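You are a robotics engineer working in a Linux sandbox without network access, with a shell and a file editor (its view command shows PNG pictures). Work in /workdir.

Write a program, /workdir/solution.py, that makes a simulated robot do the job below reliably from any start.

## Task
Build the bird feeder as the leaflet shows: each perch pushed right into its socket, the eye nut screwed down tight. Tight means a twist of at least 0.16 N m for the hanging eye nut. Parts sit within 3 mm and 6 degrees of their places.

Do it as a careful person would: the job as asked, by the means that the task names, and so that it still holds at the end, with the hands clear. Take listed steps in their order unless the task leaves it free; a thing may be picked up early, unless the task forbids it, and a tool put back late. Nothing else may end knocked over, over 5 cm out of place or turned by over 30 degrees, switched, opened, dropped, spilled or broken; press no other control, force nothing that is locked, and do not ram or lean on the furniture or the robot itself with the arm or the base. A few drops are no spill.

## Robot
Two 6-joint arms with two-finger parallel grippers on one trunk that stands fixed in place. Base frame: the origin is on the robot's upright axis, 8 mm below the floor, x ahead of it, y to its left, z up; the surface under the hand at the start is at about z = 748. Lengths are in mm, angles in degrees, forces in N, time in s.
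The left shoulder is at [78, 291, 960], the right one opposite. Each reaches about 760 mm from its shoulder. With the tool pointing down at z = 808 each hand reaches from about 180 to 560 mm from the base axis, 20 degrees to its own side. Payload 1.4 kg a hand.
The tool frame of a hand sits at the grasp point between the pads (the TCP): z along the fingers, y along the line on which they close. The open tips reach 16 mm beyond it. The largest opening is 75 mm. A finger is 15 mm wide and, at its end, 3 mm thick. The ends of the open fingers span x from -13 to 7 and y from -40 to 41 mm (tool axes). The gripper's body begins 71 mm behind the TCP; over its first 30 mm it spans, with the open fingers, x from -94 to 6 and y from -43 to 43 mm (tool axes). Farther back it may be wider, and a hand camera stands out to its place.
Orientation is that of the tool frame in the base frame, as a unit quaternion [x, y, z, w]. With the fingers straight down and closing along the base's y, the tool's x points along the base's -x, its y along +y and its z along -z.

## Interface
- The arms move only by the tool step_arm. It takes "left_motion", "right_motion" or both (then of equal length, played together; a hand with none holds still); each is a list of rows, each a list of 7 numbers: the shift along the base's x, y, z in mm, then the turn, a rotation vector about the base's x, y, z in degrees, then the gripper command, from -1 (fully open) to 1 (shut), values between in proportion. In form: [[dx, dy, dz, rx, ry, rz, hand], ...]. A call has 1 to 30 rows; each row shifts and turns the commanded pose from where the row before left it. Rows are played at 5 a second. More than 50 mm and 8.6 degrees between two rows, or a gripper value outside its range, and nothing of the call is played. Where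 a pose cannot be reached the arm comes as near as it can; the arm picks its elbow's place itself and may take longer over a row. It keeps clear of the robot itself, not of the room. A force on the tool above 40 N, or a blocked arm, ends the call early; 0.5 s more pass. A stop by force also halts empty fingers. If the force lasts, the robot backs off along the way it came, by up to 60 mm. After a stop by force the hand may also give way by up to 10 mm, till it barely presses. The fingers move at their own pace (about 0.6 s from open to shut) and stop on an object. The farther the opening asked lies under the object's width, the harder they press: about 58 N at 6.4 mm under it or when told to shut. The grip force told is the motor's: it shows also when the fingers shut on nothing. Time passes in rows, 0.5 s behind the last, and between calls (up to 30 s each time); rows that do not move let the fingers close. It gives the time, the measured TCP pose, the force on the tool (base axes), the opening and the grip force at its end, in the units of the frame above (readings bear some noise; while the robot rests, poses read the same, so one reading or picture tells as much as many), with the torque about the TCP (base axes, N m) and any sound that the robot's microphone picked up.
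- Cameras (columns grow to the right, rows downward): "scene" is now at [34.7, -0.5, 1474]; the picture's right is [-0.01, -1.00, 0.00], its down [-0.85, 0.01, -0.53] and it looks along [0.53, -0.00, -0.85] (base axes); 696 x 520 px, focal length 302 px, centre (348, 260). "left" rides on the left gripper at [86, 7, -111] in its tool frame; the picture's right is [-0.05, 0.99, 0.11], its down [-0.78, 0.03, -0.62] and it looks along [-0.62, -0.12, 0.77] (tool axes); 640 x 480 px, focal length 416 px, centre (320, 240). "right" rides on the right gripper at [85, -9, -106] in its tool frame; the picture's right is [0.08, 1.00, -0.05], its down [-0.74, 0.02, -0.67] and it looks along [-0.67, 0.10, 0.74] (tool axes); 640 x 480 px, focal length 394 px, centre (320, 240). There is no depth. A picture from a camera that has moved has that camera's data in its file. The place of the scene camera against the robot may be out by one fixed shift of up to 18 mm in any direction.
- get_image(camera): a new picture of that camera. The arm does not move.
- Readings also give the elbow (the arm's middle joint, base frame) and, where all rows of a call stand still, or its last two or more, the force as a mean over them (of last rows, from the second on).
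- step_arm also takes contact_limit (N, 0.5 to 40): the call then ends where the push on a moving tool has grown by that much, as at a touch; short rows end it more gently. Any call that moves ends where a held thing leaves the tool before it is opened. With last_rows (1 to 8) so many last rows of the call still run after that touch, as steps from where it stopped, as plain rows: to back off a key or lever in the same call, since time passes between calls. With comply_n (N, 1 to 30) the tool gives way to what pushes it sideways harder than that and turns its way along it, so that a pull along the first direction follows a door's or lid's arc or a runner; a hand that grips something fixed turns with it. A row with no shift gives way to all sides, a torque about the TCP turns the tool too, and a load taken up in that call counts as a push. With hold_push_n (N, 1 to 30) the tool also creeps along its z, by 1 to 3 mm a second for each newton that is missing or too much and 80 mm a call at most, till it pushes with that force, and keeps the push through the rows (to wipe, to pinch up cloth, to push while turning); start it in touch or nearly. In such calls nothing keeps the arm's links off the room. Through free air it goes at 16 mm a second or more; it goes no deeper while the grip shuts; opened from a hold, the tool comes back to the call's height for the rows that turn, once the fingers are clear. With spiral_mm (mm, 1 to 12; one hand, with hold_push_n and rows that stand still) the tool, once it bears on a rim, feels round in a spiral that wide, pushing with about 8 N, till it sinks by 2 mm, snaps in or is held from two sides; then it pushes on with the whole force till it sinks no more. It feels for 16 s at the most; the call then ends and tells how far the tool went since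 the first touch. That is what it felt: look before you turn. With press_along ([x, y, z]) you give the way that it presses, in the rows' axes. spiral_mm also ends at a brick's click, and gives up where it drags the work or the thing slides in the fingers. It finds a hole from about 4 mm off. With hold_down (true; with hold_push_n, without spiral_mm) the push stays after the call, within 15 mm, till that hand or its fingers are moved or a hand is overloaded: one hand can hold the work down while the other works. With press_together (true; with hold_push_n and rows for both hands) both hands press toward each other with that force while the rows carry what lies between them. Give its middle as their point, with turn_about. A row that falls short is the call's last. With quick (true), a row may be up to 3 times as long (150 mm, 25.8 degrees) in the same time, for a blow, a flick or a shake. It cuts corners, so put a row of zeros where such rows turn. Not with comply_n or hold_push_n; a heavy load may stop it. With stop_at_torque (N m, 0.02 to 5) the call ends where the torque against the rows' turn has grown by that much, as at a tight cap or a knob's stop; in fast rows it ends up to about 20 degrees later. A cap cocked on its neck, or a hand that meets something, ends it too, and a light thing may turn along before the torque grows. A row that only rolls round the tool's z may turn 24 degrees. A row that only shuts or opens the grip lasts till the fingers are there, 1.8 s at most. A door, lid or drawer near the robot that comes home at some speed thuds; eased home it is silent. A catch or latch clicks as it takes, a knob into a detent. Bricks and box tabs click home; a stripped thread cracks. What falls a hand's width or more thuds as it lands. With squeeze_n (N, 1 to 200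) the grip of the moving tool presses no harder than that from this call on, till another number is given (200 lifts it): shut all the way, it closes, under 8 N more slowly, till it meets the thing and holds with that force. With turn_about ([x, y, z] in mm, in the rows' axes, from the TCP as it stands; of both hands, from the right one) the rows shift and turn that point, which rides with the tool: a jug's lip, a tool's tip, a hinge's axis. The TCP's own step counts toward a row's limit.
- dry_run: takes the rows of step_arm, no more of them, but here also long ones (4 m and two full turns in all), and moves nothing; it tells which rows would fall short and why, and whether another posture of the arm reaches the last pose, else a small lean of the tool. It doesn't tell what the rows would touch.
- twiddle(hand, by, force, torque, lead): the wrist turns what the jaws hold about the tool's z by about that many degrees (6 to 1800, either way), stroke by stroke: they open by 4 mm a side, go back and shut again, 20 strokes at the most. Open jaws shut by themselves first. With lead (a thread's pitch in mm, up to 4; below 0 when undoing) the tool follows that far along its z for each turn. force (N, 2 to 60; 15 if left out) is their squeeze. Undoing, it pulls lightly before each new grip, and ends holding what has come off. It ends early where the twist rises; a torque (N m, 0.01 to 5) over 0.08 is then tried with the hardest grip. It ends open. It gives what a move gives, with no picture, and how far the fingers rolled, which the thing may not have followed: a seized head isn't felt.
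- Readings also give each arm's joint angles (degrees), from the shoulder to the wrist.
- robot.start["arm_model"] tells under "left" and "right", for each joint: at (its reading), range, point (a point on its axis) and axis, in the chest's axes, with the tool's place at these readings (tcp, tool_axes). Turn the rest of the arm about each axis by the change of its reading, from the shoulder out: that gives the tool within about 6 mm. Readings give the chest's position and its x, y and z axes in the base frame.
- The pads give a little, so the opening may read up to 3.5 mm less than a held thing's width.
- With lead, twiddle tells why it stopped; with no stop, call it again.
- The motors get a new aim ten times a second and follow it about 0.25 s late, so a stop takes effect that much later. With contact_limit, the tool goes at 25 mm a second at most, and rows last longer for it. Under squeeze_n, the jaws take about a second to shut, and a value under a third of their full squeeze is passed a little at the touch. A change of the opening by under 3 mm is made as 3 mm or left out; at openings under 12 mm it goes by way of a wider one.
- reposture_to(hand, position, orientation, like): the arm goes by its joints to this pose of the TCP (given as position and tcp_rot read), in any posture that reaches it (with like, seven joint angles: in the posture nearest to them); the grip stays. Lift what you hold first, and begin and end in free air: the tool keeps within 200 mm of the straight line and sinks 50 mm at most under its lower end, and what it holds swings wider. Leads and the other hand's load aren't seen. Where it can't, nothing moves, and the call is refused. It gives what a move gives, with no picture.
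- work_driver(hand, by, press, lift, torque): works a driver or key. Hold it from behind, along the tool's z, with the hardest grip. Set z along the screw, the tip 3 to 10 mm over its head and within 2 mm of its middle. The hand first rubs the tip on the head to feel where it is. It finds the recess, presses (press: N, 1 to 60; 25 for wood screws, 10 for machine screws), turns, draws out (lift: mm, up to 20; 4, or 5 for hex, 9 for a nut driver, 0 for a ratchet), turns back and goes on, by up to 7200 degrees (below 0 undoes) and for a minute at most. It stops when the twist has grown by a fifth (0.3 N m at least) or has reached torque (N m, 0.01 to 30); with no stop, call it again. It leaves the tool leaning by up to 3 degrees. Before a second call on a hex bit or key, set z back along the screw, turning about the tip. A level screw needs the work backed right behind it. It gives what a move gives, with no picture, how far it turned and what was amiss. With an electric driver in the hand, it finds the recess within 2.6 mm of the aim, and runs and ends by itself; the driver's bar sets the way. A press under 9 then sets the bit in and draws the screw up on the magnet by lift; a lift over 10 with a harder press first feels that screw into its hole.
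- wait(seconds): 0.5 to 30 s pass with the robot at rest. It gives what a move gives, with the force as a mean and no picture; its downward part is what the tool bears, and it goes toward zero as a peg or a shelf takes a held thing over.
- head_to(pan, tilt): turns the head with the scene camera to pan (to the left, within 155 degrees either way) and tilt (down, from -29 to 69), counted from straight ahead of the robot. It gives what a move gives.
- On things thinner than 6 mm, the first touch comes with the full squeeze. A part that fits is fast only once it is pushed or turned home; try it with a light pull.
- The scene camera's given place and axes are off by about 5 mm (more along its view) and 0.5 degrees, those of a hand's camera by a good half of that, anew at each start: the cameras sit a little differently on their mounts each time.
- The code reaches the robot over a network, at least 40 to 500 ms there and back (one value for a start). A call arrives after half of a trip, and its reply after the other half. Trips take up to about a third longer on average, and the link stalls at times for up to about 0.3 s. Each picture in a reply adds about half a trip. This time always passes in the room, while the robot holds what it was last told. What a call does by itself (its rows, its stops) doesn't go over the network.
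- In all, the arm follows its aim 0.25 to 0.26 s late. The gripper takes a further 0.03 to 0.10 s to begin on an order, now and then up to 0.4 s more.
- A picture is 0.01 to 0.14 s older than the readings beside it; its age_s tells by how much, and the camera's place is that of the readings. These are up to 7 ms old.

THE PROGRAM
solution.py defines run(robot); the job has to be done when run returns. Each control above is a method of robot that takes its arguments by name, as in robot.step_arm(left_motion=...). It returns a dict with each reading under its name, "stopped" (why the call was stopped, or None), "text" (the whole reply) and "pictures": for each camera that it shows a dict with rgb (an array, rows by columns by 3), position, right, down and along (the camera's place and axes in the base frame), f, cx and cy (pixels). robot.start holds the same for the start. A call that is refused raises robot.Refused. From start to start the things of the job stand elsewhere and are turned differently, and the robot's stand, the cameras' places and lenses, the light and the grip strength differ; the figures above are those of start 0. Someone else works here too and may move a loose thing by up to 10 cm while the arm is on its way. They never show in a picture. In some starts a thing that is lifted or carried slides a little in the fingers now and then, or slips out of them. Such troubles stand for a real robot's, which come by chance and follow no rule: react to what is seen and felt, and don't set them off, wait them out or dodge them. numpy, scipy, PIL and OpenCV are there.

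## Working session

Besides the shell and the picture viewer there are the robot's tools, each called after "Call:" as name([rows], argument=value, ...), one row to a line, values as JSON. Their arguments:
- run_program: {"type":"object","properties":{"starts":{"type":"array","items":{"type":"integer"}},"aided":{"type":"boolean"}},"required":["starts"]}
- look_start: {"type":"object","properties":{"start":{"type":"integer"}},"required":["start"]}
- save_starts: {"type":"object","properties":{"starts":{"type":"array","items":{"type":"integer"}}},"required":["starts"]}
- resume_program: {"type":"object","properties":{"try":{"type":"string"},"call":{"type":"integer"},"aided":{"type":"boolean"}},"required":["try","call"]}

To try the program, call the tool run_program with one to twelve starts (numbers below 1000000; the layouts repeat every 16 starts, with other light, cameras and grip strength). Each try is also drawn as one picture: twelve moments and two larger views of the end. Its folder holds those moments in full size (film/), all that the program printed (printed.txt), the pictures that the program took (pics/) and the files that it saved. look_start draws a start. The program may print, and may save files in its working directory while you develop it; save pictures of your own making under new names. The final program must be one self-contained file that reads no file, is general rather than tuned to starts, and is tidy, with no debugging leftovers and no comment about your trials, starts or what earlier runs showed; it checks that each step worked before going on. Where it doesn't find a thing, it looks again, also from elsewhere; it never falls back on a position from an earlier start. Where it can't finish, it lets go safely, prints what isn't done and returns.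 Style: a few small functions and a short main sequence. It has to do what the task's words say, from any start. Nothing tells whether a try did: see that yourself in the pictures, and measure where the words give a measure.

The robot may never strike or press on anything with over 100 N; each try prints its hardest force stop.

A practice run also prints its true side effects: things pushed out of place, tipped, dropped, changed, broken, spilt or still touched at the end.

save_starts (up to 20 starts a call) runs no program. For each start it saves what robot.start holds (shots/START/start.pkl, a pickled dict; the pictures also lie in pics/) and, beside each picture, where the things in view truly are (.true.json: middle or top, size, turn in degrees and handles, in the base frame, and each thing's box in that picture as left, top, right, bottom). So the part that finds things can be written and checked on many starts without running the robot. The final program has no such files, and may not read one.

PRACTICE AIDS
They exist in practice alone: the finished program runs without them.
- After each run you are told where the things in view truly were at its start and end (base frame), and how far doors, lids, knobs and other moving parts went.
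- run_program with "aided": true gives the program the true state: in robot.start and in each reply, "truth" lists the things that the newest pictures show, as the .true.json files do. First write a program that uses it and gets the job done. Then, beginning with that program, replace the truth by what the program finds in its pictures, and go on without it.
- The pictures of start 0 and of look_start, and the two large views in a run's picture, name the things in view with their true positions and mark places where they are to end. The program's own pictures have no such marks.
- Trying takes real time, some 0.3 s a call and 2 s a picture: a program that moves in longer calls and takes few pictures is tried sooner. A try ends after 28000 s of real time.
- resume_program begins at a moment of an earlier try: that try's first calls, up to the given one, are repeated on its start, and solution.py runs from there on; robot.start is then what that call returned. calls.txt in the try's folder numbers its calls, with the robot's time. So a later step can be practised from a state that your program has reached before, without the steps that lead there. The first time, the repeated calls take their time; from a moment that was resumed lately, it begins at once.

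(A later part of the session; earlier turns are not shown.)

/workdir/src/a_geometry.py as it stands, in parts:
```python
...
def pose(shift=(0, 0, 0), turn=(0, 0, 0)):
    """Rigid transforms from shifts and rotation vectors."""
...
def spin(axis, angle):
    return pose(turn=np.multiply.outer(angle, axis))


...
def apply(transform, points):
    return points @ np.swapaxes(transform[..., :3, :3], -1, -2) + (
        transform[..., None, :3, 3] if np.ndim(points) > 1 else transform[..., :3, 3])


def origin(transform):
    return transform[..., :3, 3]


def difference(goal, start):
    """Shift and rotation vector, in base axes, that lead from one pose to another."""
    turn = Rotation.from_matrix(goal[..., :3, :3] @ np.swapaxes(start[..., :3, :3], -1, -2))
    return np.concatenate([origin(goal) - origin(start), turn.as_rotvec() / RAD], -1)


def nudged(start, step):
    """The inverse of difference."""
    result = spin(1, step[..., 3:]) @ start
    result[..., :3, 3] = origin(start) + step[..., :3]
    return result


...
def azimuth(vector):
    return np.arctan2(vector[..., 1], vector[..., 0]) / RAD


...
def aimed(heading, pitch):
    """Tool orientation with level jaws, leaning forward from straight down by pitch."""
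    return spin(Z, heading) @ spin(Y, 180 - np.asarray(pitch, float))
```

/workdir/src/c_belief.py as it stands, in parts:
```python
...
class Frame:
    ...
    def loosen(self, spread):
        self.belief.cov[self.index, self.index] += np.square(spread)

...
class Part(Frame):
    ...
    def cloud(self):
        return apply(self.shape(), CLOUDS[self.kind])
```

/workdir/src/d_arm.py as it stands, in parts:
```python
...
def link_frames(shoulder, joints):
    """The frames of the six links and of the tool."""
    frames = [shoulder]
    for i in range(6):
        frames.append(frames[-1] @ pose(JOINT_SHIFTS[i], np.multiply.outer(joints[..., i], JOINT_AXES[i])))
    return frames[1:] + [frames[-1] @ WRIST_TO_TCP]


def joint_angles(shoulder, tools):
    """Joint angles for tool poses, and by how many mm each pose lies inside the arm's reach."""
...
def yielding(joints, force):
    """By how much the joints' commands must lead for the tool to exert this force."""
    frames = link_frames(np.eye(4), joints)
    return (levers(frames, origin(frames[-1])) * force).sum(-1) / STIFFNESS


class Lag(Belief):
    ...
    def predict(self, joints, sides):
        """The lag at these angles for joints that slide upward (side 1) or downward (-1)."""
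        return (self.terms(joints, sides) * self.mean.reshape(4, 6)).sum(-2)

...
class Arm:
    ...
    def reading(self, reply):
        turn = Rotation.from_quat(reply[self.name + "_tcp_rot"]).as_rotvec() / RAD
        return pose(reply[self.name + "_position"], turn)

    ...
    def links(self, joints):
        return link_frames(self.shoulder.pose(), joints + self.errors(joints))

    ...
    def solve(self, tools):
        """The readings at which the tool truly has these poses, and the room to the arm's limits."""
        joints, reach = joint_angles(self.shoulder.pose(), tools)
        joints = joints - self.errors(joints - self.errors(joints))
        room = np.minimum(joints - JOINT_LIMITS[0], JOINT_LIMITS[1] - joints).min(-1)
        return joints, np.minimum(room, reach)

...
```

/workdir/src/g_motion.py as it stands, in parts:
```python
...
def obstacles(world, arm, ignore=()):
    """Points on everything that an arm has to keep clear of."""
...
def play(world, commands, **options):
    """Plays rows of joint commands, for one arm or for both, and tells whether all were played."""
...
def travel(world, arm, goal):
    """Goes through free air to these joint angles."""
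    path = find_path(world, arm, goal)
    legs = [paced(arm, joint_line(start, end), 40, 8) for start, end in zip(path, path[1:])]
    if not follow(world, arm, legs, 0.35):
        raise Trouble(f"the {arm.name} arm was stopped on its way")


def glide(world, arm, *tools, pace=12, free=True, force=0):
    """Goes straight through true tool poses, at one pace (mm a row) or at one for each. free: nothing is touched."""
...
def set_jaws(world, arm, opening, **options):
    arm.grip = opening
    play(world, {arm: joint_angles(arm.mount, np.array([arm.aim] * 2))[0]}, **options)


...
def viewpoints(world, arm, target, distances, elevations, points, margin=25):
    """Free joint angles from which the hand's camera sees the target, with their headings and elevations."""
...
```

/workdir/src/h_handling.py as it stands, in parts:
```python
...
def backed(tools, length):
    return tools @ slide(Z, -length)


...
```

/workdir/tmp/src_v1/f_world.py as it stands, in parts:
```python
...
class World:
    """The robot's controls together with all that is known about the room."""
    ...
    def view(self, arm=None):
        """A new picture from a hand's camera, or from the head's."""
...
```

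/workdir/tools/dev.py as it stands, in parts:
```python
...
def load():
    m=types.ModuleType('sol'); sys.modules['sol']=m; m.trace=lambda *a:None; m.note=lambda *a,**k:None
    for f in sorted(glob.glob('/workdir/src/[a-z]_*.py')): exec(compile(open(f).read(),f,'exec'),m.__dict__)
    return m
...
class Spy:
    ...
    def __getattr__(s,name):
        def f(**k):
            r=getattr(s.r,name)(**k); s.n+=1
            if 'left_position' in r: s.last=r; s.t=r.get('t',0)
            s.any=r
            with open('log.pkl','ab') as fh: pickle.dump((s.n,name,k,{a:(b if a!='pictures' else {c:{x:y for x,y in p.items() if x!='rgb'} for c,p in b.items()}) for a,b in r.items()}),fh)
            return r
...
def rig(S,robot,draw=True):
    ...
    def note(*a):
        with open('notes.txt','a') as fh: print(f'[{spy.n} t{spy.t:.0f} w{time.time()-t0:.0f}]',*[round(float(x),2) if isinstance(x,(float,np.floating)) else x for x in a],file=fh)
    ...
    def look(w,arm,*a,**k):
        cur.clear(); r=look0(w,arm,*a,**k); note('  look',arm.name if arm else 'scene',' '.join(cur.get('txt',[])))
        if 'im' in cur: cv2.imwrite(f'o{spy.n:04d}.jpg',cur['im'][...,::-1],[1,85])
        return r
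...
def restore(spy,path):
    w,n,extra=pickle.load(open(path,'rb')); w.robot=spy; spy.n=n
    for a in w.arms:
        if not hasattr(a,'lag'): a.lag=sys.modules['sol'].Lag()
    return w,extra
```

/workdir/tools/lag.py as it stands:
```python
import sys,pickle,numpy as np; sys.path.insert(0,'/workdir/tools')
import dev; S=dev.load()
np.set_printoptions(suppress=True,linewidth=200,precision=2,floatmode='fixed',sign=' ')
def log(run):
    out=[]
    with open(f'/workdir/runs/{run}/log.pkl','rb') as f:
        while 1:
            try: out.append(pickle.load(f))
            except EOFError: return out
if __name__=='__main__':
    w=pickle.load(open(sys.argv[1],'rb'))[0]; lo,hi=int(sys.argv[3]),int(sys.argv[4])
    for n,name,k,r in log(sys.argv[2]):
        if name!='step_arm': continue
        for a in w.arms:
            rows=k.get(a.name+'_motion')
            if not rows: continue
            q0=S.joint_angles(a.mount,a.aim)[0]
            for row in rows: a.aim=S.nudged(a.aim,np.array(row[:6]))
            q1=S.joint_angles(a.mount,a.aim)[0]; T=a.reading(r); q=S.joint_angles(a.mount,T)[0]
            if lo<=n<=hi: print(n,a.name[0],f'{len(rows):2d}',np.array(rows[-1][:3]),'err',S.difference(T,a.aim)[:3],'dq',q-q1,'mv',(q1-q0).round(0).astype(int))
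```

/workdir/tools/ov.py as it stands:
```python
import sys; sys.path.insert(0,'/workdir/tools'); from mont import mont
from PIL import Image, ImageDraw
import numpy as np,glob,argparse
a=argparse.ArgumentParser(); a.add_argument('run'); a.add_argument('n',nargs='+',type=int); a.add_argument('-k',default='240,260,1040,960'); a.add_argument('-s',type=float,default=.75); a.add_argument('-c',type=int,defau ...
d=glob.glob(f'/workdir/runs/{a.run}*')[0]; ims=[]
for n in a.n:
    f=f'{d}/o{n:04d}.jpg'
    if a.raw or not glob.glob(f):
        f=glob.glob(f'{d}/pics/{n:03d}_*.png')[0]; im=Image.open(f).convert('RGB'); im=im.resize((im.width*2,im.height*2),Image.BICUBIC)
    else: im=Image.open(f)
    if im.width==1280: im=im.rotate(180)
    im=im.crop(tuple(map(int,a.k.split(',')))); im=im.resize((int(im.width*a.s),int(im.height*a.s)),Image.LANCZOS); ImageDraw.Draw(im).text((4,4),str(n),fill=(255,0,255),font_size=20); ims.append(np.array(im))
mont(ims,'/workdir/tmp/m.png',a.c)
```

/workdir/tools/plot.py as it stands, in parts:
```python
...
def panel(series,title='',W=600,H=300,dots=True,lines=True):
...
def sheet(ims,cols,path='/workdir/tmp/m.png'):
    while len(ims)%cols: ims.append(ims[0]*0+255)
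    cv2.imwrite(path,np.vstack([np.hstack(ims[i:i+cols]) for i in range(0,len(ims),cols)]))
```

Call:
resume_program(try="013_start3", call=96)

```text
start 3: the program ran to its end; ended at 170 s after 56 calls; force stops 0; side effects: none; picture: runs/019_start3/film.png
truly, at the start (base frame, mm): feeder base middle [528.0, 56.0, 877.0], turned 102.0 degrees; seed cone middle [348.0, 401.0, 766.0], turned 148.0 degrees; port ring middle [538.0, 329.0, 778.0], turned 7.0 degrees; wooden perch middle [415.0, -125.0, 763.0], turned -93.0 degrees; wooden perch middle [452.0, -127.0, 763.0], turned 87.0 degrees; seed tube middle [483.0, 235.0, 774.0], turned 26.0 degrees; port ring middle [490.0, 419.0, 778.0], turned 49.0 degrees; wooden perch middle [489.0, -129.0, 763.0], turned -93.0 degrees; wooden perch middle [527.0, -131.0, 763.0], turned -91.0 degrees; seed tube middle [445.0, 526.0, 774.0], turned -17.0 degrees; tube lid middle [607.0, -241.0, 760.0], turned -165.0 degrees; rain roof middle [435.0, -279.0, 767.0], turned 172.0 degrees; hanging eye nut middle [601.0, -124.0, 756.0], turned -21.0 degrees; perch rest middle [471.0, -128.0, 755.0], turned -93.0 degrees
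truly, at the end (base frame, mm): feeder base middle [529.0, 60.0, 877.0], turned 102.0 degrees; seed cone middle [528.0, 61.0, 770.0], turned 149.0 degrees; port ring middle [529.0, 60.0, 783.0], turned -87.0 degrees; wooden perch middle [415.0, -125.0, 763.0], turned -93.0 degrees; wooden perch middle [532.0, -6.0, 768.0], turned 93.0 degrees; seed tube middle [483.0, 235.0, 774.0], turned 26.0 degrees; port ring middle [490.0, 419.0, 778.0], turned 49.0 degrees; wooden perch middle [489.0, -129.0, 763.0], turned -93.0 degrees; wooden perch middle [527.0, -131.0, 763.0], turned -91.0 degrees; seed tube middle [445.0, 526.0, 774.0], turned -17.0 degrees; tube lid middle [607.0, -241.0, 760.0], turned -165.0 degrees; rain roof middle [435.0, -279.0, 767.0], turned 172.0 degrees; hanging eye nut middle [601.0, -124.0, 756.0], turned -21.0 degrees; perch rest middle [471.0, -128.0, 755.0], turned -93.0 degrees; leaflet middle [832.0, 17.0, 880.0], turned -78.0 degrees
```

```bash
cd /workdir && cat runs/019_start3/notes.txt | cut -c1-220
```

```text
[96 t0 w0] stand by -50 300 5 0.04
[99 t128 w5]   look right base:0.83/1 ring:0.68/9 ring:0.64/3 tube:0.70/6 tube:0.44/1 nut:0.62/12 perch:0.98/9 perch:0.99/2 perch:0.99/1 perch:0.98/1
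[101 t130 w7]   look right perch:0.98/2
[102 t132 w8] grasp err [-1.17  0.89 -1.24 -0.18  0.3  -0.02]
[103 t133 w9] grip 7.0 [-1.37  0.17 -1.33 -0.11  0.22 -0.04]
[105 t135 w11]   look right perch:0.85/2
[105 t135 w11] in hand True [ 0.89 -1.66  0.56  0.13 -0.    0.62]
[107 t138 w14]   look right base:0.82/24 ring:0.77/6 perch:0.91/1
[108 t138 w15]   look left base:0.82/1 ring:0.90/1 perch:0.98/6
[108 t138 w15] line up 0 gap 12.78 [  7.07   0.59 -22.92] False
[109 t140 w17] line up 0 gap 7.62 [ 0.38  0.03 -2.73] False
[110 t141 w17] line up 0 gap 11.3 [-1.08 -0.09  0.04] False
[111 t142 w18] line up 0 gap 8.03 [-0.78 -0.06  3.2 ] False
[112 t143 w19] line up 0 gap 4.09 [-0.15 -0.01  2.29] False
[113 t144 w20] line up 0 gap 0.72 [-2.27 -0.19 -0.54] False
[114 t145 w21] line up 0 gap 5.47 [-3.54 -0.29 -3.67] False
[115 t146 w22] line up 0 gap 7.58 [-0.89 -0.07 -2.39] False
[116 t147 w23] line up 0 gap 10.36 [-3.17 -0.26 -2.64] False
[117 t148 w24] line up 0 gap 13.84 [1.77 0.15 1.47] False
[118 t149 w25] line up 0 gap 7.3 [-1.65 -0.14  0.92] False
[119 t150 w26] line up 0 gap 6.08 [ 0.8   0.07 -1.16] False
[120 t151 w27] line up 0 gap 7.18 [-0.98 -0.08 -0.6 ] False
[121 t151 w28]   look right base:0.75/11 ring:0.65/2 perch:0.89/1
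[122 t151 w28]   look left base:0.81/0 ring:0.91/1 perch:0.95/3
[122 t151 w28] line up 0 gap 8.27 [-1.22 -0.1  -0.24] True
[123 t153 w29] line up 0 gap 9.15 [3.14 0.26 5.  ] False
[124 t154 w30] line up 0 gap 8.12 [-0.23 -0.02 -0.42] False
[125 t154 w31]   look right base:0.79/7 ring:0.66/1 perch:0.90/0
[126 t154 w32]   look left base:0.82/0 ring:0.89/0 perch:1.00/1
[126 t154 w32] line up 0 gap 8.08 [-0.83 -0.07 -0.75] True
[126 t154 w32] CHECKPOINT lined call 126
[128 t155 w34]   look right base:0.83/0 ring:0.70/4 perch:0.89/0
[129 t155 w35]   look left base:0.81/3 ring:0.90/2 perch:0.90/0
[129 t155 w35] in thrust tip [ 2.53  0.26 -1.62] [-0.44 -0.31  1.49] base [531.21  53.53 741.37] ring [-0.37 -0.4   0.87  0.61  0.08 -0.61] [10.2, 1.6, -1.1] t: 155.3 []
[131 t157 w38]   look right base:0.79/5 ring:0.69/1 perch:0.93/0
[132 t157 w39]   look left base:0.83/4 ring:0.91/0 perch:0.90/1
[132 t157 w39] in 0 tip [4.68 0.63 0.71] [-0.45  0.35  0.49] base [531.75  53.24 741.51] ring [-0.27 -0.37  0.93  0.54  0.09 -1.01] [-2.3, -1.9, -0.5] t: 157.0 []
[134 t159 w42]   look right base:0.80/1 ring:0.60/2 perch:0.94/1
[135 t159 w42]   look left base:0.84/1 ring:0.92/2
[135 t159 w42] in 1 tip [11.09  1.05  0.1 ] [-0.23 -0.34  1.56] base [531.34  53.73 741.51] ring [-0.24 -0.27  0.96  0.37  0.17 -1.88] [-5.5, -2.2, -0.2] t: 158.7 []
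[135 t159 w42] CHECKPOINT engaged call 135
[137 t160 w45]   look right base:0.84/1 ring:0.63/17 perch:0.88/2
[138 t160 w46]   look left base:0.85/2 ring:0.89/8
[138 t160 w46] in 2 tip [19.84  1.28 -0.94] [-0.41  0.25  2.45] base [531.68  53.64 741.49] ring [-0.09 -0.02  1.16 -0.19  0.51 -3.72] [5.6, -0.5, -2.3] t: 160.3 []
[140 t162 w48]   look right base:0.80/5 ring:0.74/4 perch:0.93/2
[141 t162 w49]   look left base:0.83/10 ring:0.60/4
[141 t162 w49] in 3 tip [20.61  0.99  0.52] [-0.25  0.52 -0.02] base [532.14  53.94 741.64] ring [-0.01  0.03  1.04 -0.08  0.12 -3.38] [5.8, -0.3, -2.8] t: 161.8 []
[143 t163 w52]   look right base:0.80/4 ring:0.67/2 perch:0.89/1
[144 t163 w53]   look left base:0.82/0 ring:0.58/4
[144 t163 w53] in 4 tip [19.76  2.16 -0.83] [-0.29  0.68 -1.76] base [531.06  56.17 741.66] ring [ 0.08  0.12  0.98  0.18  0.1  -1.29] [-5.0, -3.1, 0.6] t: 163.4 []
[146 t165 w56]   look right base:0.79/11 ring:0.74/3 perch:0.92/0
[147 t165 w57]   look left base:0.83/1 ring:0.87/12
[147 t165 w57] in 5 tip [18.93  0.48 -1.98] [-0.46 -0.6   1.43] base [528.91  61.42 741.59] ring [ 0.36  0.    1.02 -0.    0.36 -2.35] [-7.5, -4.1, -0.5] t: 165.0 []
[151 t170 w62]   look right base:0.85/15 ring:0.75/3 ring:0.56/0 tube:0.69/4 perch:0.95/7
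[152 t170 w63]   look left base:0.82/0 roof:0.86/3 ring:0.89/3 lid:0.86/3 nut:0.73/3 perch:0.75/2 perch:0.92/7 perch:0.73/2 perch:0.67/1
[152 t170 w63] end [20.75 -0.63 -2.15 -0.53 -3.49  1.18]
[152 t170 w63] CHECKPOINT one call 152
```

```bash
cd /workdir && python tools/lag.py runs/013_start3/ck_ring1.pkl 019_start3 4 40 | cut -c1-200; cat > tools/jl.py <<'E'
import sys,pickle,numpy as np; sys.path.insert(0,'/workdir/tools')
from lag import log,S
w=pickle.load(open(sys.argv[1],'rb'))[0]; lo,hi=int(sys.argv[3]),int(sys.argv[4])
for n,name,k,r in log(sys.argv[2]):
    if name!='step_arm': continue
    for a in w.arms:
        rows=k.get(a.name+'_motion')
        if not rows: continue
        c0=S.joint_angles(a.mount,a.aim)[0]; q0=a.joints
        for row in rows: a.aim=S.nudged(a.aim,np.array(row[:6]))
        c=S.joint_angles(a.mount,a.aim)[0]; a.joints=q=S.joint_angles(a.mount,a.reading(r))[0]
        if lo<=n<=hi: print(n,a.name[0],f'{len(rows):2d}','c-q0',c-q0,'moved',q-q0,'c-q',c-q)
E
python tools/jl.py runs/013_start3/ck_ring1.pkl 019_start3 106 146; python tools/ov.py 019 125 126 137 138 151 152 -c 3 -s 0.6 -k 140,160,1140,960
```

```text
106 r 11 c-q0 [  7.15  29.25 -51.34  22.32  -0.76  -0.48] moved [  7.14  29.16 -51.28  22.46  -0.29  -0.31] c-q [ 0.01  0.09 -0.06 -0.15 -0.47 -0.17]
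109 r  6 c-q0 [ 0.76  3.10 -0.32 -3.92  0.67  0.61] moved [ 0.44  2.78 -0.95 -2.60  0.28  0.19] c-q [ 0.31  0.32  0.64 -1.32  0.39  0.42]
110 r  2 c-q0 [ 0.02 -0.63  0.68 -1.38  1.73  0.00] moved [-0.07 -0.17  0.36 -0.68  1.49 -0.09] c-q [ 0.10 -0.46  0.33 -0.70  0.24  0.09]
111 r  2 c-q0 [ 0.21  0.27  1.30 -1.43 -1.89  0.48] moved [ 0.04  0.09  1.18 -1.41 -1.29  0.54] c-q [ 0.17  0.19  0.13 -0.02 -0.60 -0.05]
112 r  2 c-q0 [ 0.02 -0.63  0.29 -0.39 -2.10  0.00] moved [-0.06  0.09  0.34 -0.28 -1.49 -0.34] c-q [ 0.08 -0.71 -0.04 -0.12 -0.61  0.34]
113 r  2 c-q0 [ 0.02 -0.62  0.29 -0.89 -1.61  0.00] moved [-0.02 -0.01 -0.00 -0.42 -1.09 -0.12] c-q [ 0.05 -0.62  0.30 -0.47 -0.52  0.12]
114 r  3 c-q0 [ 0.15 -0.40 -1.01  1.27  2.67  0.42] moved [-0.05 -0.04 -1.61  1.64  2.07  0.14] c-q [ 0.19 -0.35  0.60 -0.37  0.60  0.28]
115 r  2 c-q0 [ 0.12 -0.29  0.87 -0.22  0.85  0.24] moved [ 0.07  0.12 -0.35  0.90  0.58 -0.05] c-q [ 0.06 -0.42  1.23 -1.11  0.27  0.29]
116 r  2 c-q0 [ 0.02 -0.62  0.71 -0.70  1.42  0.00] moved [ 0.03 -0.25 -0.03 -0.32  1.21  0.07] c-q [-0.01 -0.38  0.74 -0.39  0.21 -0.07]
117 r  2 c-q0 [ 0.02 -0.62  0.70  0.24  1.33  0.00] moved [-0.09  0.15  0.05  0.88  0.88 -0.27] c-q [ 0.11 -0.77  0.65 -0.65  0.45  0.27]
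118 r  3 c-q0 [ 0.10 -0.75  1.68 -2.38 -2.79  0.55] moved [ 0.10 -0.04  1.13 -2.02 -2.19  0.50] c-q [ 0.00 -0.71  0.55 -0.36 -0.60  0.05]
119 r  2 c-q0 [ 0.02 -0.62  0.59  0.15 -1.13 -0.05] moved [-0.06 -0.17  0.07  0.64 -0.64 -0.30] c-q [ 0.08 -0.45  0.52 -0.48 -0.49  0.25]
120 r  2 c-q0 [ 0.02 -0.62  0.58 -0.86  1.08 -0.05] moved [-0.04 -0.02 -0.02 -0.38  0.68 -0.11] c-q [ 0.06 -0.60  0.61 -0.49  0.41  0.06]
123 r  2 c-q0 [-0.03 -0.67  0.65 -0.14 -0.14 -0.06] moved [-0.01  0.07  0.92 -0.24 -0.06 -0.11] c-q [-0.02 -0.73 -0.27  0.10 -0.08  0.05]
124 r  2 c-q0 [ 0.41 -0.06 -0.76  0.41 -0.15  0.43] moved [ 0.18 -0.05 -1.06  0.59 -0.02  0.20] c-q [ 0.23 -0.01  0.30 -0.18 -0.13  0.23]
127 r  3 c-q0 [ 1.51 -0.80  0.86 -0.71 -0.07  0.12] moved [ 1.08 -0.10  0.74 -0.83 -0.10  0.03] c-q [ 0.43 -0.70  0.12  0.12  0.04  0.09]
130 r  3 c-q0 [ 0.74 -2.69  2.34 -2.31  1.05  2.66] moved [ 0.51 -1.59  2.43 -1.98  1.28  2.11] c-q [ 0.23 -1.10 -0.08 -0.33 -0.22  0.55]
133 r  3 c-q0 [ 0.78  0.66  0.05 -1.33 -1.71  1.42] moved [ 0.48  0.43 -0.18 -0.71 -0.94  0.90] c-q [ 0.30  0.23  0.23 -0.62 -0.77  0.53]
136 r  3 c-q0 [ 1.39 -2.69  2.49 -3.59 -0.60  2.78] moved [ 0.95 -1.02  2.23 -3.07  0.42  2.62] c-q [ 0.44 -1.67  0.26 -0.52 -1.02  0.16]
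139 r  2 c-q0 [ 0.85 -3.74  4.65 -5.50 -1.83  3.38] moved [-0.06 -1.89  3.98 -3.93  0.04  2.85] c-q [ 0.91 -1.86  0.67 -1.57 -1.87  0.53]
142 r  3 c-q0 [ 0.78  0.47 -0.01 -1.65 -4.52 -0.28] moved [ 0.04  0.27  0.08 -0.30 -0.82 -0.21] c-q [ 0.74  0.20 -0.09 -1.34 -3.70 -0.06]
145 r  3 c-q0 [ 1.00  2.37 -4.34  1.70 -5.87 -2.56] moved [ 0.16  1.75 -2.93  2.02 -1.61 -2.21] c-q [ 0.84  0.62 -1.41 -0.32 -4.27 -0.35]
```

View /workdir/tmp/m.png

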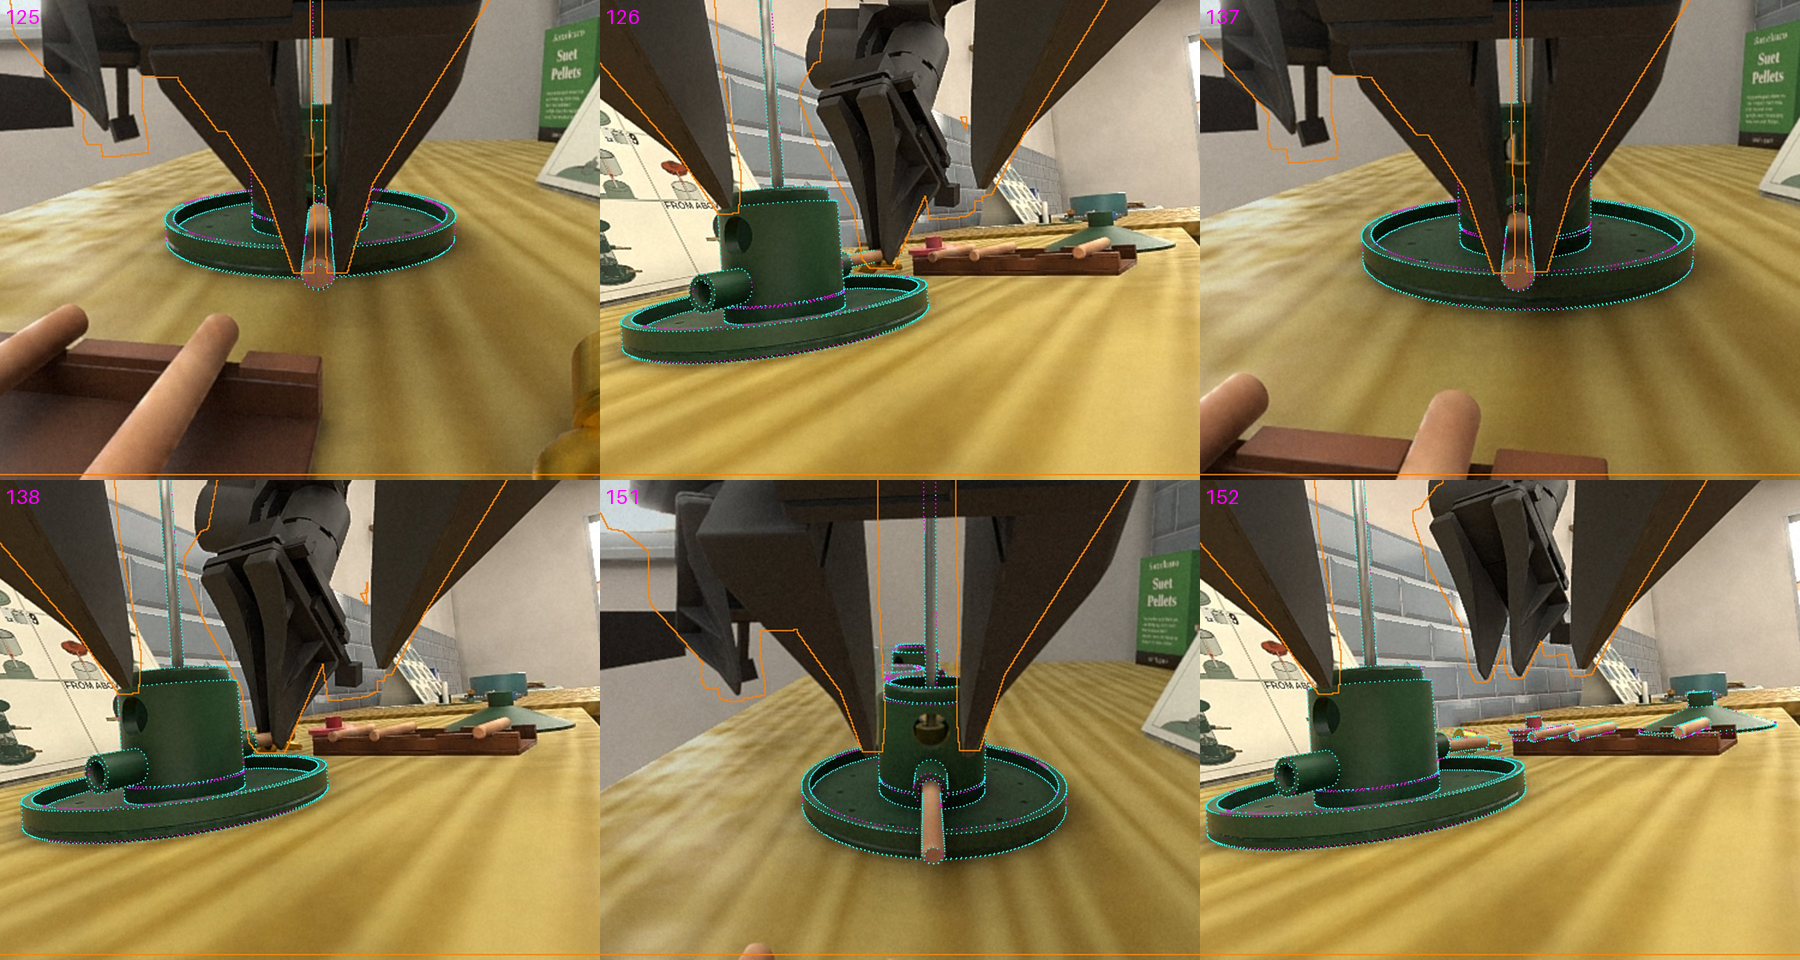

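```bash
cd /workdir && cat > tools/jd.py <<'E'
import sys,pickle,numpy as np; sys.path.insert(0,'/workdir/tools')
from lag import log,S
from plot import *
def data(run,ck=None,start=None):
    if ck: w=pickle.load(open(ck,'rb'))[0]
    else:
        class R: pass
        R.start=pickle.load(open(f'/workdir/shots/{start}/start.pkl','rb')); w=S.World(R)
    out=[]
    for n,name,k,r in log(run):
        if name!='step_arm': continue
        for ai,a in enumerate(w.arms):
            rows=k.get(a.name+'_motion')
            if not rows: continue
            A=[a.aim]
            for row in rows: A.append(S.nudged(A[-1],np.array(row[:6])))
            a.aim=A[-1]; C=S.joint_angles(a.mount,np.array(A))[0]; q0=a.joints; a.joints=q=S.joint_angles(a.mount,a.reading(r))[0]
            out.append(dict(a=ai,n=n,C=C,q0=q0,q=q,F=np.r_[r[a.name+'_contact_force'],r[a.name+'_torque']],J=np.array(r[a.name+'_joint angles'])))
    return out
if __name__=='__main__':
    ims=[]
    for st in (3,4):
        D=data(f'017_start{st}',start=st)
        for lo,hi in ((3,65),(69,131),(135,197)):
            d=[x for x in D if lo<=x['n']<=hi]
            for j in (1,2,3):
                two=[x for x in d if len(x['C'])<=4]; more=[x for x in d if len(x['C'])>4]
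                ims.append(panel([(np.array([x['C'][-1,j]-x['q0'][j] for x in g]),np.array([x['C'][-1,j]-x['q'][j] for x in g])) for g in (two,more)],f's{st} {lo} J{j+1} c-q vs c-q0',lines=False,H=220))
    sheet(ims,3)
E
python tools/jd.py
```

```text
(no output)
```

View /workdir/tmp/m.png

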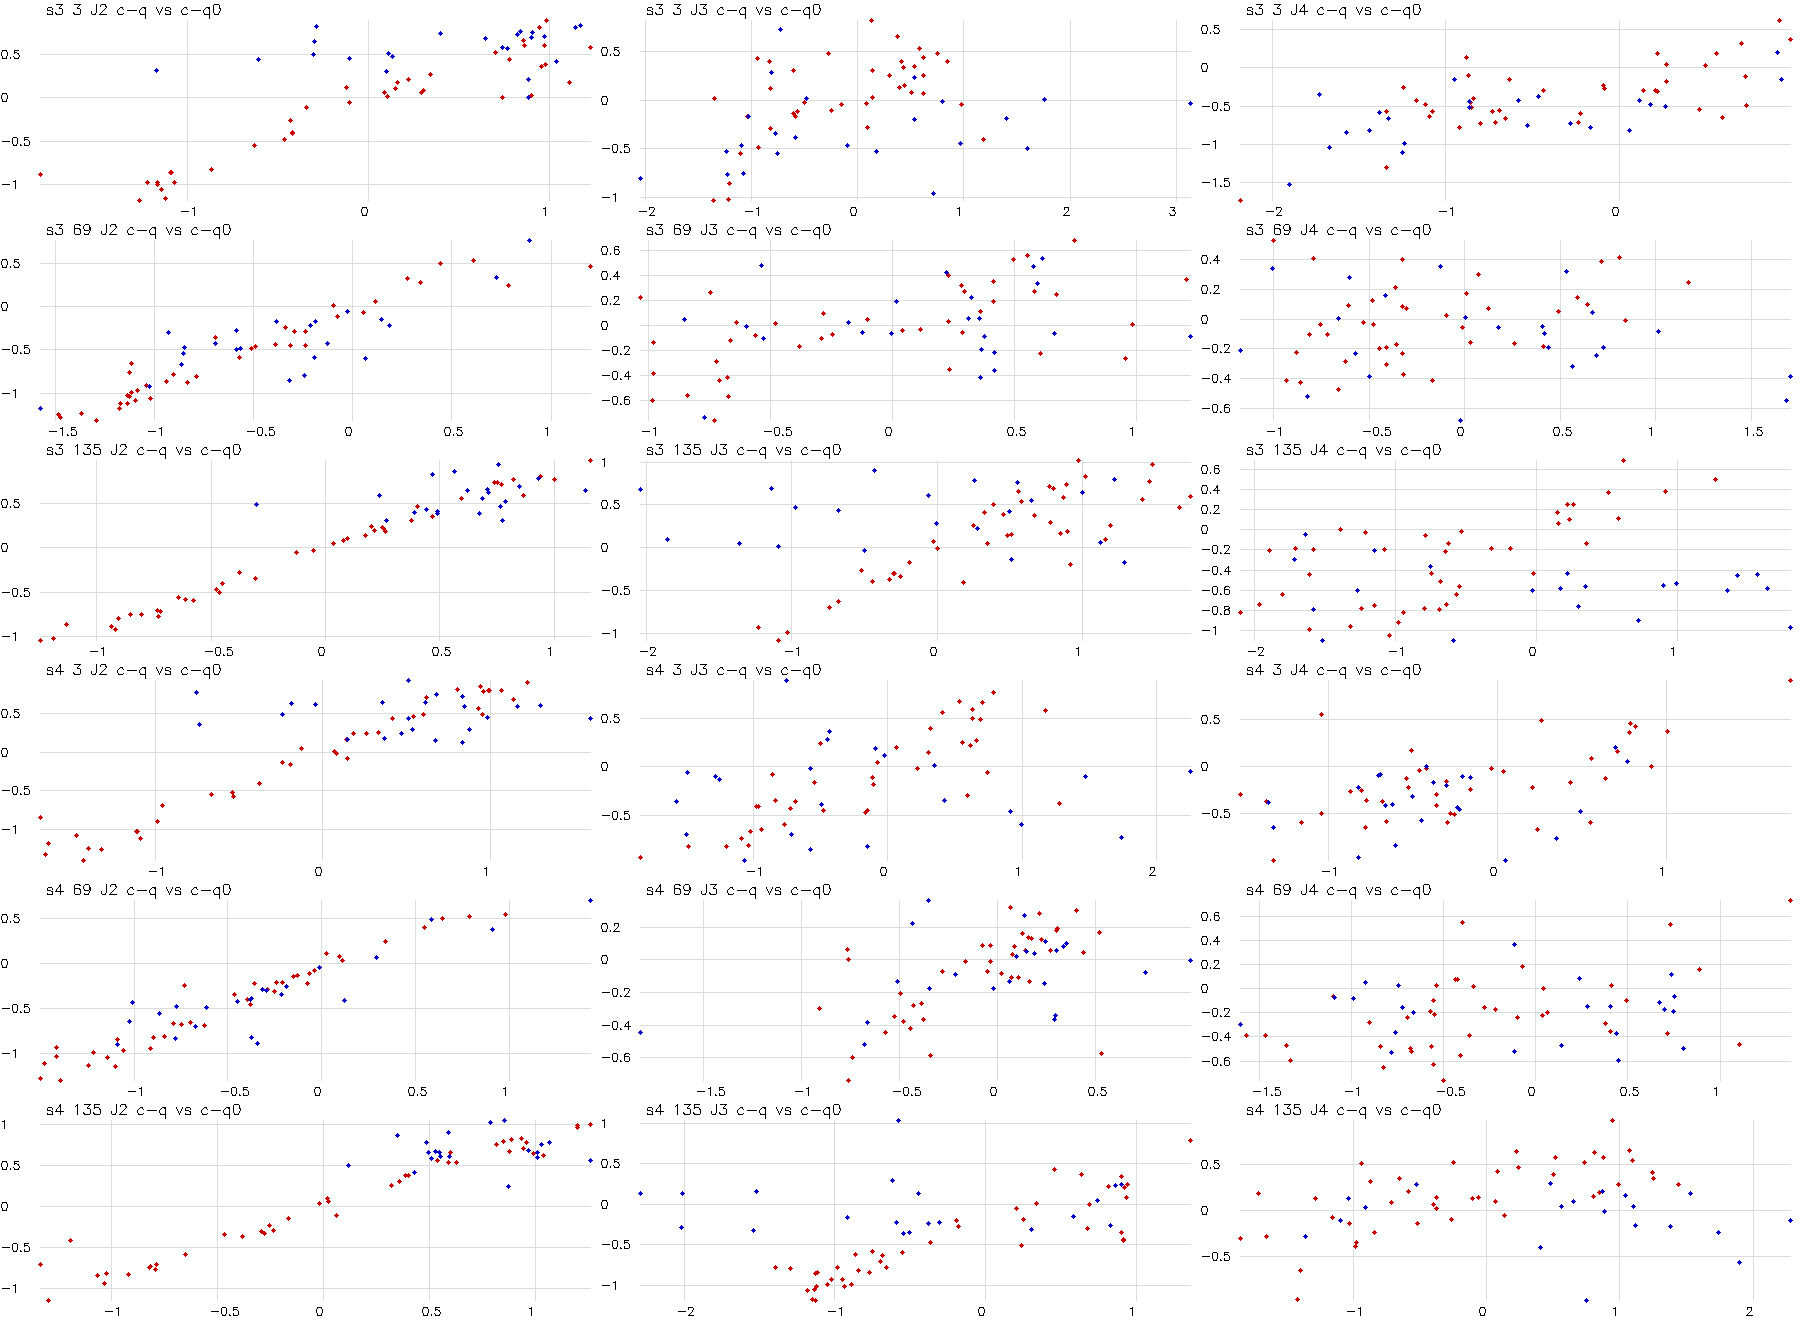

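```bash
cd /workdir
cat > exp.py <<'E'
def experiment(robot):
    w,ex=dev.restore(robot,'/workdir/runs/019_start3/ck_one.pkl')
    L,R=w.arms; base,cone,ring=w.stack; s=w.scale; end=ex['end']
    perch=w.all('perch')[1]
    T0=ring.pose()@spin(Z,0 if end<0 else 180); C=pose(apply(T0,np.array((0,0,SOCKET_HEIGHT*s))),azimuth(T0[:3,0])*Z); way=C[:3,0]
    goals={R:C@pose((-76*s,0,-7.5))@aimed(0,42)@pose(-TIP), L:C@spin(Z,180)@pose((-44*s,0,-8))@aimed(0,45)@pose(-TIP)}
    for a,op in ((R,26),(L,34)):
        a.grip=op; travel(w,a,a.solve(backed(goals[a],50))[0]); look(w,a,[base,ring,perch]); glide(w,a,backed(goals[a],20),goals[a],pace=(10,4))
        note(difference(goals[a],a.pose()))
    for a in (R,L): set_jaws(w,a,0,squeeze_n=58); note(a.opening)
    q={a:a.joints for a in (L,R)}; F0=0; gap0=(origin(L.pose())-origin(R.pose()))@way
    for F in (4,8,12,16,20,25,12,0,-2,-4,-6,0):
        Fs=np.linspace(F0,F,5)[1:]; F0=F
        cmd={a:np.array([q[a]+a.lag.predict(q[a],np.zeros(6))+yielding(q[a],f*way*(1 if a is R else -1)) for f in Fs]) for a in (L,R)}
        ok=play(w,cmd); r=robot.last
        note(F,ok,'closer',gap0-(origin(L.pose())-origin(R.pose()))@way,'L',difference(L.pose(),L.links(q[L])[-1]),'R',difference(R.pose(),R.links(q[R])[-1]),r['left_contact_force'],r['right_contact_force'],r['left_grip_width'],r['right_grip_width'],[(k,v) for k,v in r.items() if 'sound' in k or 'hear' in k])
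        if not ok: break
        if F==0:
            base.loosen((3,3,0,0,0,0)); ring.loosen((.1,.1,.1,.3,.3,2)); perch.loosen((3,.2,.2,0,.5,.5)); look(w,R,[base,ring,perch]); look(w,L,[base,ring,perch]); note('perch in ring',origin(inv(ring.pose())@perch.pose())/s)
            if gap0-(origin(L.pose())-origin(R.pose()))@way>-99 and not ex.get('d'): ex['d']=1; q={a:a.joints for a in (L,R)}
    for a,op in ((R,26),(L,34)): set_jaws(w,a,op); glide(w,a,backed(a.pose(),70))
    base.loosen((3,3,0,0,0,0)); perch.loosen((3,.2,.2,0,.5,.5)); look(w,R,[base,ring,perch]); look(w,L,[base,ring,perch]); note('perch in ring',origin(inv(ring.pose())@perch.pose())/s)
    R.grip=75
    for d in (260,170):
        j,h,_,e=viewpoints(w,R,np.array([790,-75,795]),(d,),(15,),obstacles(w,R)); travel(w,R,j[abs(h-10).argmin()]); w.view(R)
E
```

```text
(no output)
```

Call:
resume_program(try="019_start3", call=152)

```text
start 3: the program ran to its end; ended at 170 s after 0 calls; force stops 0; side effects: none; picture: runs/020_start3/film.png
truly, at the start (base frame, mm): feeder base middle [528.0, 56.0, 877.0], turned 102.0 degrees; seed cone middle [348.0, 401.0, 766.0], turned 148.0 degrees; port ring middle [538.0, 329.0, 778.0], turned 7.0 degrees; wooden perch middle [415.0, -125.0, 763.0], turned -93.0 degrees; wooden perch middle [452.0, -127.0, 763.0], turned 87.0 degrees; seed tube middle [483.0, 235.0, 774.0], turned 26.0 degrees; port ring middle [490.0, 419.0, 778.0], turned 49.0 degrees; wooden perch middle [489.0, -129.0, 763.0], turned -93.0 degrees; wooden perch middle [527.0, -131.0, 763.0], turned -91.0 degrees; seed tube middle [445.0, 526.0, 774.0], turned -17.0 degrees; tube lid middle [607.0, -241.0, 760.0], turned -165.0 degrees; rain roof middle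 [435.0, -279.0, 767.0], turned 172.0 degrees; hanging eye nut middle [601.0, -124.0, 756.0], turned -21.0 degrees; perch rest middle [471.0, -128.0, 755.0], turned -93.0 degrees
truly, at the end (base frame, mm): feeder base middle [529.0, 60.0, 877.0], turned 102.0 degrees; seed cone middle [528.0, 61.0, 770.0], turned 150.0 degrees; port ring middle [529.0, 61.0, 783.0], turned -88.0 degrees; wooden perch middle [415.0, -125.0, 763.0], turned -93.0 degrees; wooden perch middle [532.0, -6.0, 768.0], turned 93.0 degrees; seed tube middle [483.0, 235.0, 774.0], turned 26.0 degrees; port ring middle [490.0, 419.0, 778.0], turned 49.0 degrees; wooden perch middle [489.0, -129.0, 763.0], turned -93.0 degrees; wooden perch middle [527.0, -131.0, 763.0], turned -91.0 degrees; seed tube middle [445.0, 526.0, 774.0], turned -17.0 degrees; tube lid middle [607.0, -241.0, 760.0], turned -165.0 degrees; rain roof middle [435.0, -279.0, 767.0], turned 172.0 degrees; hanging eye nut middle [601.0, -124.0, 756.0], turned -21.0 degrees; perch rest middle [471.0, -128.0, 755.0], turned -93.0 degrees; leaflet middle [832.0, 17.0, 880.0], turned -78.0 degrees
Traceback (most recent call last):
  File "solution.py", line 5, in run
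    try: ns['experiment'](dev.rig(S,robot))
         ~~~~~~~~~~~~~~~~^^^^^^^^^^^^^^^^^^
  File "/workdir/exp.py", line 3, in experiment
    L,R=w.arms; base,cone,ring=w.stack; s=w.scale; end=ex['end']
                                                       ~~^^^^^^^
KeyError: 'end'
```

```bash
cd /workdir && cat runs/020_start3/notes.txt | cut -c1-260; ls runs/020_start3/pics
```

```text
[152 t0 w0] Traceback (most recent call last):
  File "solution.py", line 5, in run
    try: ns['experiment'](dev.rig(S,robot))
         ~~~~~~~~~~~~~~~~^^^^^^^^^^^^^^^^^^
  File "/workdir/exp.py", line 3, in experiment
    L,R=w.arms; base,cone,ring=w.stack; s=w.scale; end=ex['end']
                                                       ~~^^^^^^^
KeyError: 'end'

180_left.json
180_left.png
```

```bash
cd /workdir && sed -i "s/end=ex\['end'\]/end=1 if ring.pose()[1,0]<0 else -1/" exp.py && cat > tools/mock.py <<'E'
"""kinematic stand-in for the robot; python tools/mock.py [start] runs exp.py against it"""
import sys,pickle,os,numpy as np; sys.path.insert(0,'/workdir/tools')
import dev
from scipy.spatial.transform import Rotation
class Mock:
    class Refused(Exception): pass
    def __init__(s,S,start): s.S=S; s.start=pickle.load(open(f'/workdir/shots/{start}/start.pkl','rb')); s.w=None; s.t=0; s.q={}
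    def reply(s):
        r=dict(s.start,t=s.t,stopped=None,text='t',pictures={})
        for a in s.w.arms:
            T=s.S.link_frames(a.mount,s.q.get(a.name,a.joints))[-1]; r[a.name+'_position']=T[:3,3].tolist(); r[a.name+'_tcp_rot']=Rotation.from_matrix(T[:3,:3]).as_quat().tolist(); r[a.name+'_grip_width']=a.grip if a.grip>0 else s.width(a)
        return r
    def width(s,a):
        p=a.load or min(s.w.parts,key=lambda p:np.linalg.norm(p.cloud()-a.pose()[:3,3],axis=1).min())
        return dict(base=6,perch=7,nut=19,cone=14,ring=57,tube=57,lid=17,roof=22)[p.kind]
    def step_arm(s,**k):
        S=s.S
        for a in s.w.arms:
            rows=k.get(a.name+'_motion')
            if not rows: continue
            rows=np.array(rows); assert len(rows)<=30 and np.linalg.norm(rows[:,:3],axis=1).max()<50 and np.linalg.norm(rows[:,3:6],axis=1).max()<8.6
            T=s.aims.setdefault(a.name,a.aim); q=s.q.get(a.name,a.joints)
            for row in rows:
                T=S.nudged(T,row[:6]); c=S.joint_angles(a.mount,T)[0]
                q=np.clip(q,c-a.lag.predict(q,np.ones(6)),c-a.lag.predict(q,-np.ones(6)))
            s.aims[a.name]=T; s.q[a.name]=q
        s.t+=len(rows)*.2+.7; return s.reply()
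    aims=None
    def wait(s,**k): return s.reply()
    def head_to(s,**k): return s.reply()
    def get_image(s,camera):
        p=dict(s.start['pictures'][camera]); s.t+=.3
        for a in s.w.arms:
            if a.name==camera:
                T=s.S.link_frames(a.mount,a.joints)[-1]@a.camera_mount; p.update(position=T[:3,3],right=T[:3,0],down=T[:3,1],along=T[:3,2])
        return dict(s.reply(),pictures={camera:p})
def setup(start,quiet=False):
    S=dev.load(); m=Mock(S,start); m.aims={}; S.dev=dev
    call=S.World.call; view=S.World.view
    def c(w,*a,**k): m.w=w; return call(w,*a,**k)
    def v(w,*a,**k): m.w=w; return view(w,*a,**k)
    S.World.call,S.World.view=c,v; S.fit=lambda *a,**k:True
    os.makedirs('/workdir/tmp/mock',exist_ok=True); os.chdir('/workdir/tmp/mock')
    for f in ('notes.txt','log.pkl'):
        if os.path.exists(f): os.remove(f)
    return S,m
if __name__=='__main__':
    S,m=setup(int(sys.argv[1]) if len(sys.argv)>1 else 3)
    dev.checkpoint=lambda *a,**k:None
    exec(compile(open('/workdir/exp.py').read(),'/workdir/exp.py','exec'),S.__dict__)
    try: S.experiment(dev.rig(S,m,False))
    finally: print(''.join(l[:170].rstrip()+'\n' for l in open('notes.txt').readlines() if 'look' not in l)[-int(os.environ.get('N',1500)):])
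E
python tools/mock.py
```

```text
[155 t4 w0] [-0.34  0.11  0.02  0.    0.04  0.05]
Traceback (most recent call last):
  File "/workdir/tools/mock.py", line 51, in <module>
    try: S.experiment(dev.rig(S,m,False))
         ~~~~~~~~~~~~^^^^^^^^^^^^^^^^^^^^
  File "/workdir/exp.py", line 8, in experiment
    a.grip=op; travel(w,a,a.solve(backed(goals[a],50))[0]); look(w,a,[base,ring,perch]); glide(w,a,backed(goals[a],20),goals[a],pace=(10,4))
               ~~~~~~^^^^^^^^^^^^^^^^^^^^^^^^^^^^^^^^^^^^^
  File "/workdir/src/g_motion.py", line 109, in travel
    if not follow(world, arm, legs, 0.35):
           ~~~~~~^^^^^^^^^^^^^^^^^^^^^^^^
  File "/workdir/src/g_motion.py", line 98, in follow
    played = play(world, {arm: commands})
  File "/workdir/src/g_motion.py", line 70, in play
    reply = world.call("step_arm", **motions, **options)
  File "/workdir/tools/mock.py", line 40, in c
    def c(w,*a,**k): m.w=w; return call(w,*a,**k)
                                   ~~~~^^^^^^^^^^
  File "/workdir/src/f_world.py", line 32, in call
    reply = getattr(self.robot, control)(**arguments)
  File "/workdir/tools/dev.py", line 42, in f
    r=getattr(s.r,name)(**k); s.n+=1
  File "/workdir/tools/mock.py", line 27, in step_arm
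    s.t+=len(rows)*.2+.7; return s.reply()
         ~~~^^^^^^
TypeError: object of type 'NoneType' has no len()
```

```bash
cd /workdir && sed -i "s/s.t+=len(rows)\*.2+.7/s.t+=len(k.get('left_motion') or k['right_motion'])*.2+.7/" tools/mock.py && python tools/mock.py | tail -5
```

```text
[173 t32 w0] -6 True closer -45.12 L [ 3.51 26.59 -6.73  4.32  0.61  2.81] R [  3.99 -29.45  -7.89  -4.67   0.94  -2.97] [-1.3, -0.4, 0.2] [0.7, -0.5, -0.7] 6 7 []
[174 t33 w1] 0 True closer -0.07 L [-0.44  2.78 -0.78  0.42  0.29  0.29] R [ 0.48 -3.57 -1.36 -0.51  0.12 -0.37] [-1.3, -0.4, 0.2] [0.7, -0.5, -0.7] 6 7 []
[176 t34 w1] perch in ring [63.1   0.6  13.75]
[182 t41 w1] perch in ring [63.1   0.6  13.75]
Traceback (most recent call last):
  File "/workdir/tools/mock.py", line 51, in <module>
    try: S.experiment(dev.rig(S,m,False))
         ~~~~~~~~~~~~^^^^^^^^^^^^^^^^^^^^
  File "/workdir/exp.py", line 25, in experiment
    j,h,_,e=viewpoints(w,R,np.array([790,-75,795]),(d,),(15,),obstacles(w,R)); travel(w,R,j[abs(h-10).argmin()]); w.view(R)
                                                                                            ~~~~~~~~~~~~~~~~^^
ValueError: attempt to get argmin of an empty sequence
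```

Call:
resume_program(try="019_start3", call=152)

```text
start 3: the program ran to its end; ended at 212 s after 32 calls; force stops 0; side effects: none; picture: runs/021_start3/film.png
truly, at the start (base frame, mm): feeder base middle [528.0, 56.0, 877.0], turned 102.0 degrees; seed cone middle [348.0, 401.0, 766.0], turned 148.0 degrees; port ring middle [538.0, 329.0, 778.0], turned 7.0 degrees; wooden perch middle [415.0, -125.0, 763.0], turned -93.0 degrees; wooden perch middle [452.0, -127.0, 763.0], turned 87.0 degrees; seed tube middle [483.0, 235.0, 774.0], turned 26.0 degrees; port ring middle [490.0, 419.0, 778.0], turned 49.0 degrees; wooden perch middle [489.0, -129.0, 763.0], turned -93.0 degrees; wooden perch middle [527.0, -131.0, 763.0], turned -91.0 degrees; seed tube middle [445.0, 526.0, 774.0], turned -17.0 degrees; tube lid middle [607.0, -241.0, 760.0], turned -165.0 degrees; rain roof middle [435.0, -279.0, 767.0], turned 172.0 degrees; hanging eye nut middle [601.0, -124.0, 756.0], turned -21.0 degrees; perch rest middle [471.0, -128.0, 755.0], turned -93.0 degrees
truly, at the end (base frame, mm): feeder base middle [529.0, 60.0, 877.0], turned 102.0 degrees; seed cone middle [529.0, 61.0, 770.0], turned 150.0 degrees; port ring middle [530.0, 61.0, 783.0], turned -87.0 degrees; wooden perch middle [415.0, -125.0, 763.0], turned -93.0 degrees; wooden perch middle [533.0, -12.0, 767.0], turned 92.0 degrees; seed tube middle [483.0, 235.0, 774.0], turned 26.0 degrees; port ring middle [490.0, 419.0, 778.0], turned 49.0 degrees; wooden perch middle [489.0, -129.0, 763.0], turned -93.0 degrees; wooden perch middle [527.0, -131.0, 763.0], turned -91.0 degrees; tube lid middle [607.0, -241.0, 760.0], turned -165.0 degrees; rain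 roof middle [435.0, -279.0, 767.0], turned 172.0 degrees; hanging eye nut middle [601.0, -124.0, 756.0], turned -21.0 degrees; leaflet middle [832.0, 17.0, 880.0], turned -78.0 degrees; perch rest middle [471.0, -128.0, 755.0], turned -93.0 degrees
Traceback (most recent call last):
  File "solution.py", line 5, in run
    try: ns['experiment'](dev.rig(S,robot))
         ~~~~~~~~~~~~~~~~^^^^^^^^^^^^^^^^^^
  File "/workdir/exp.py", line 25, in experiment
    j,h,_,e=viewpoints(w,R,np.array([790,-75,795]),(d,),(15,),obstacles(w,R)); travel(w,R,j[abs(h-10).argmin()]); w.view(R)
                                                                                            ~~~~~~~~~~~~~~~~^^
ValueError: attempt to get argmin of an empty sequence
```

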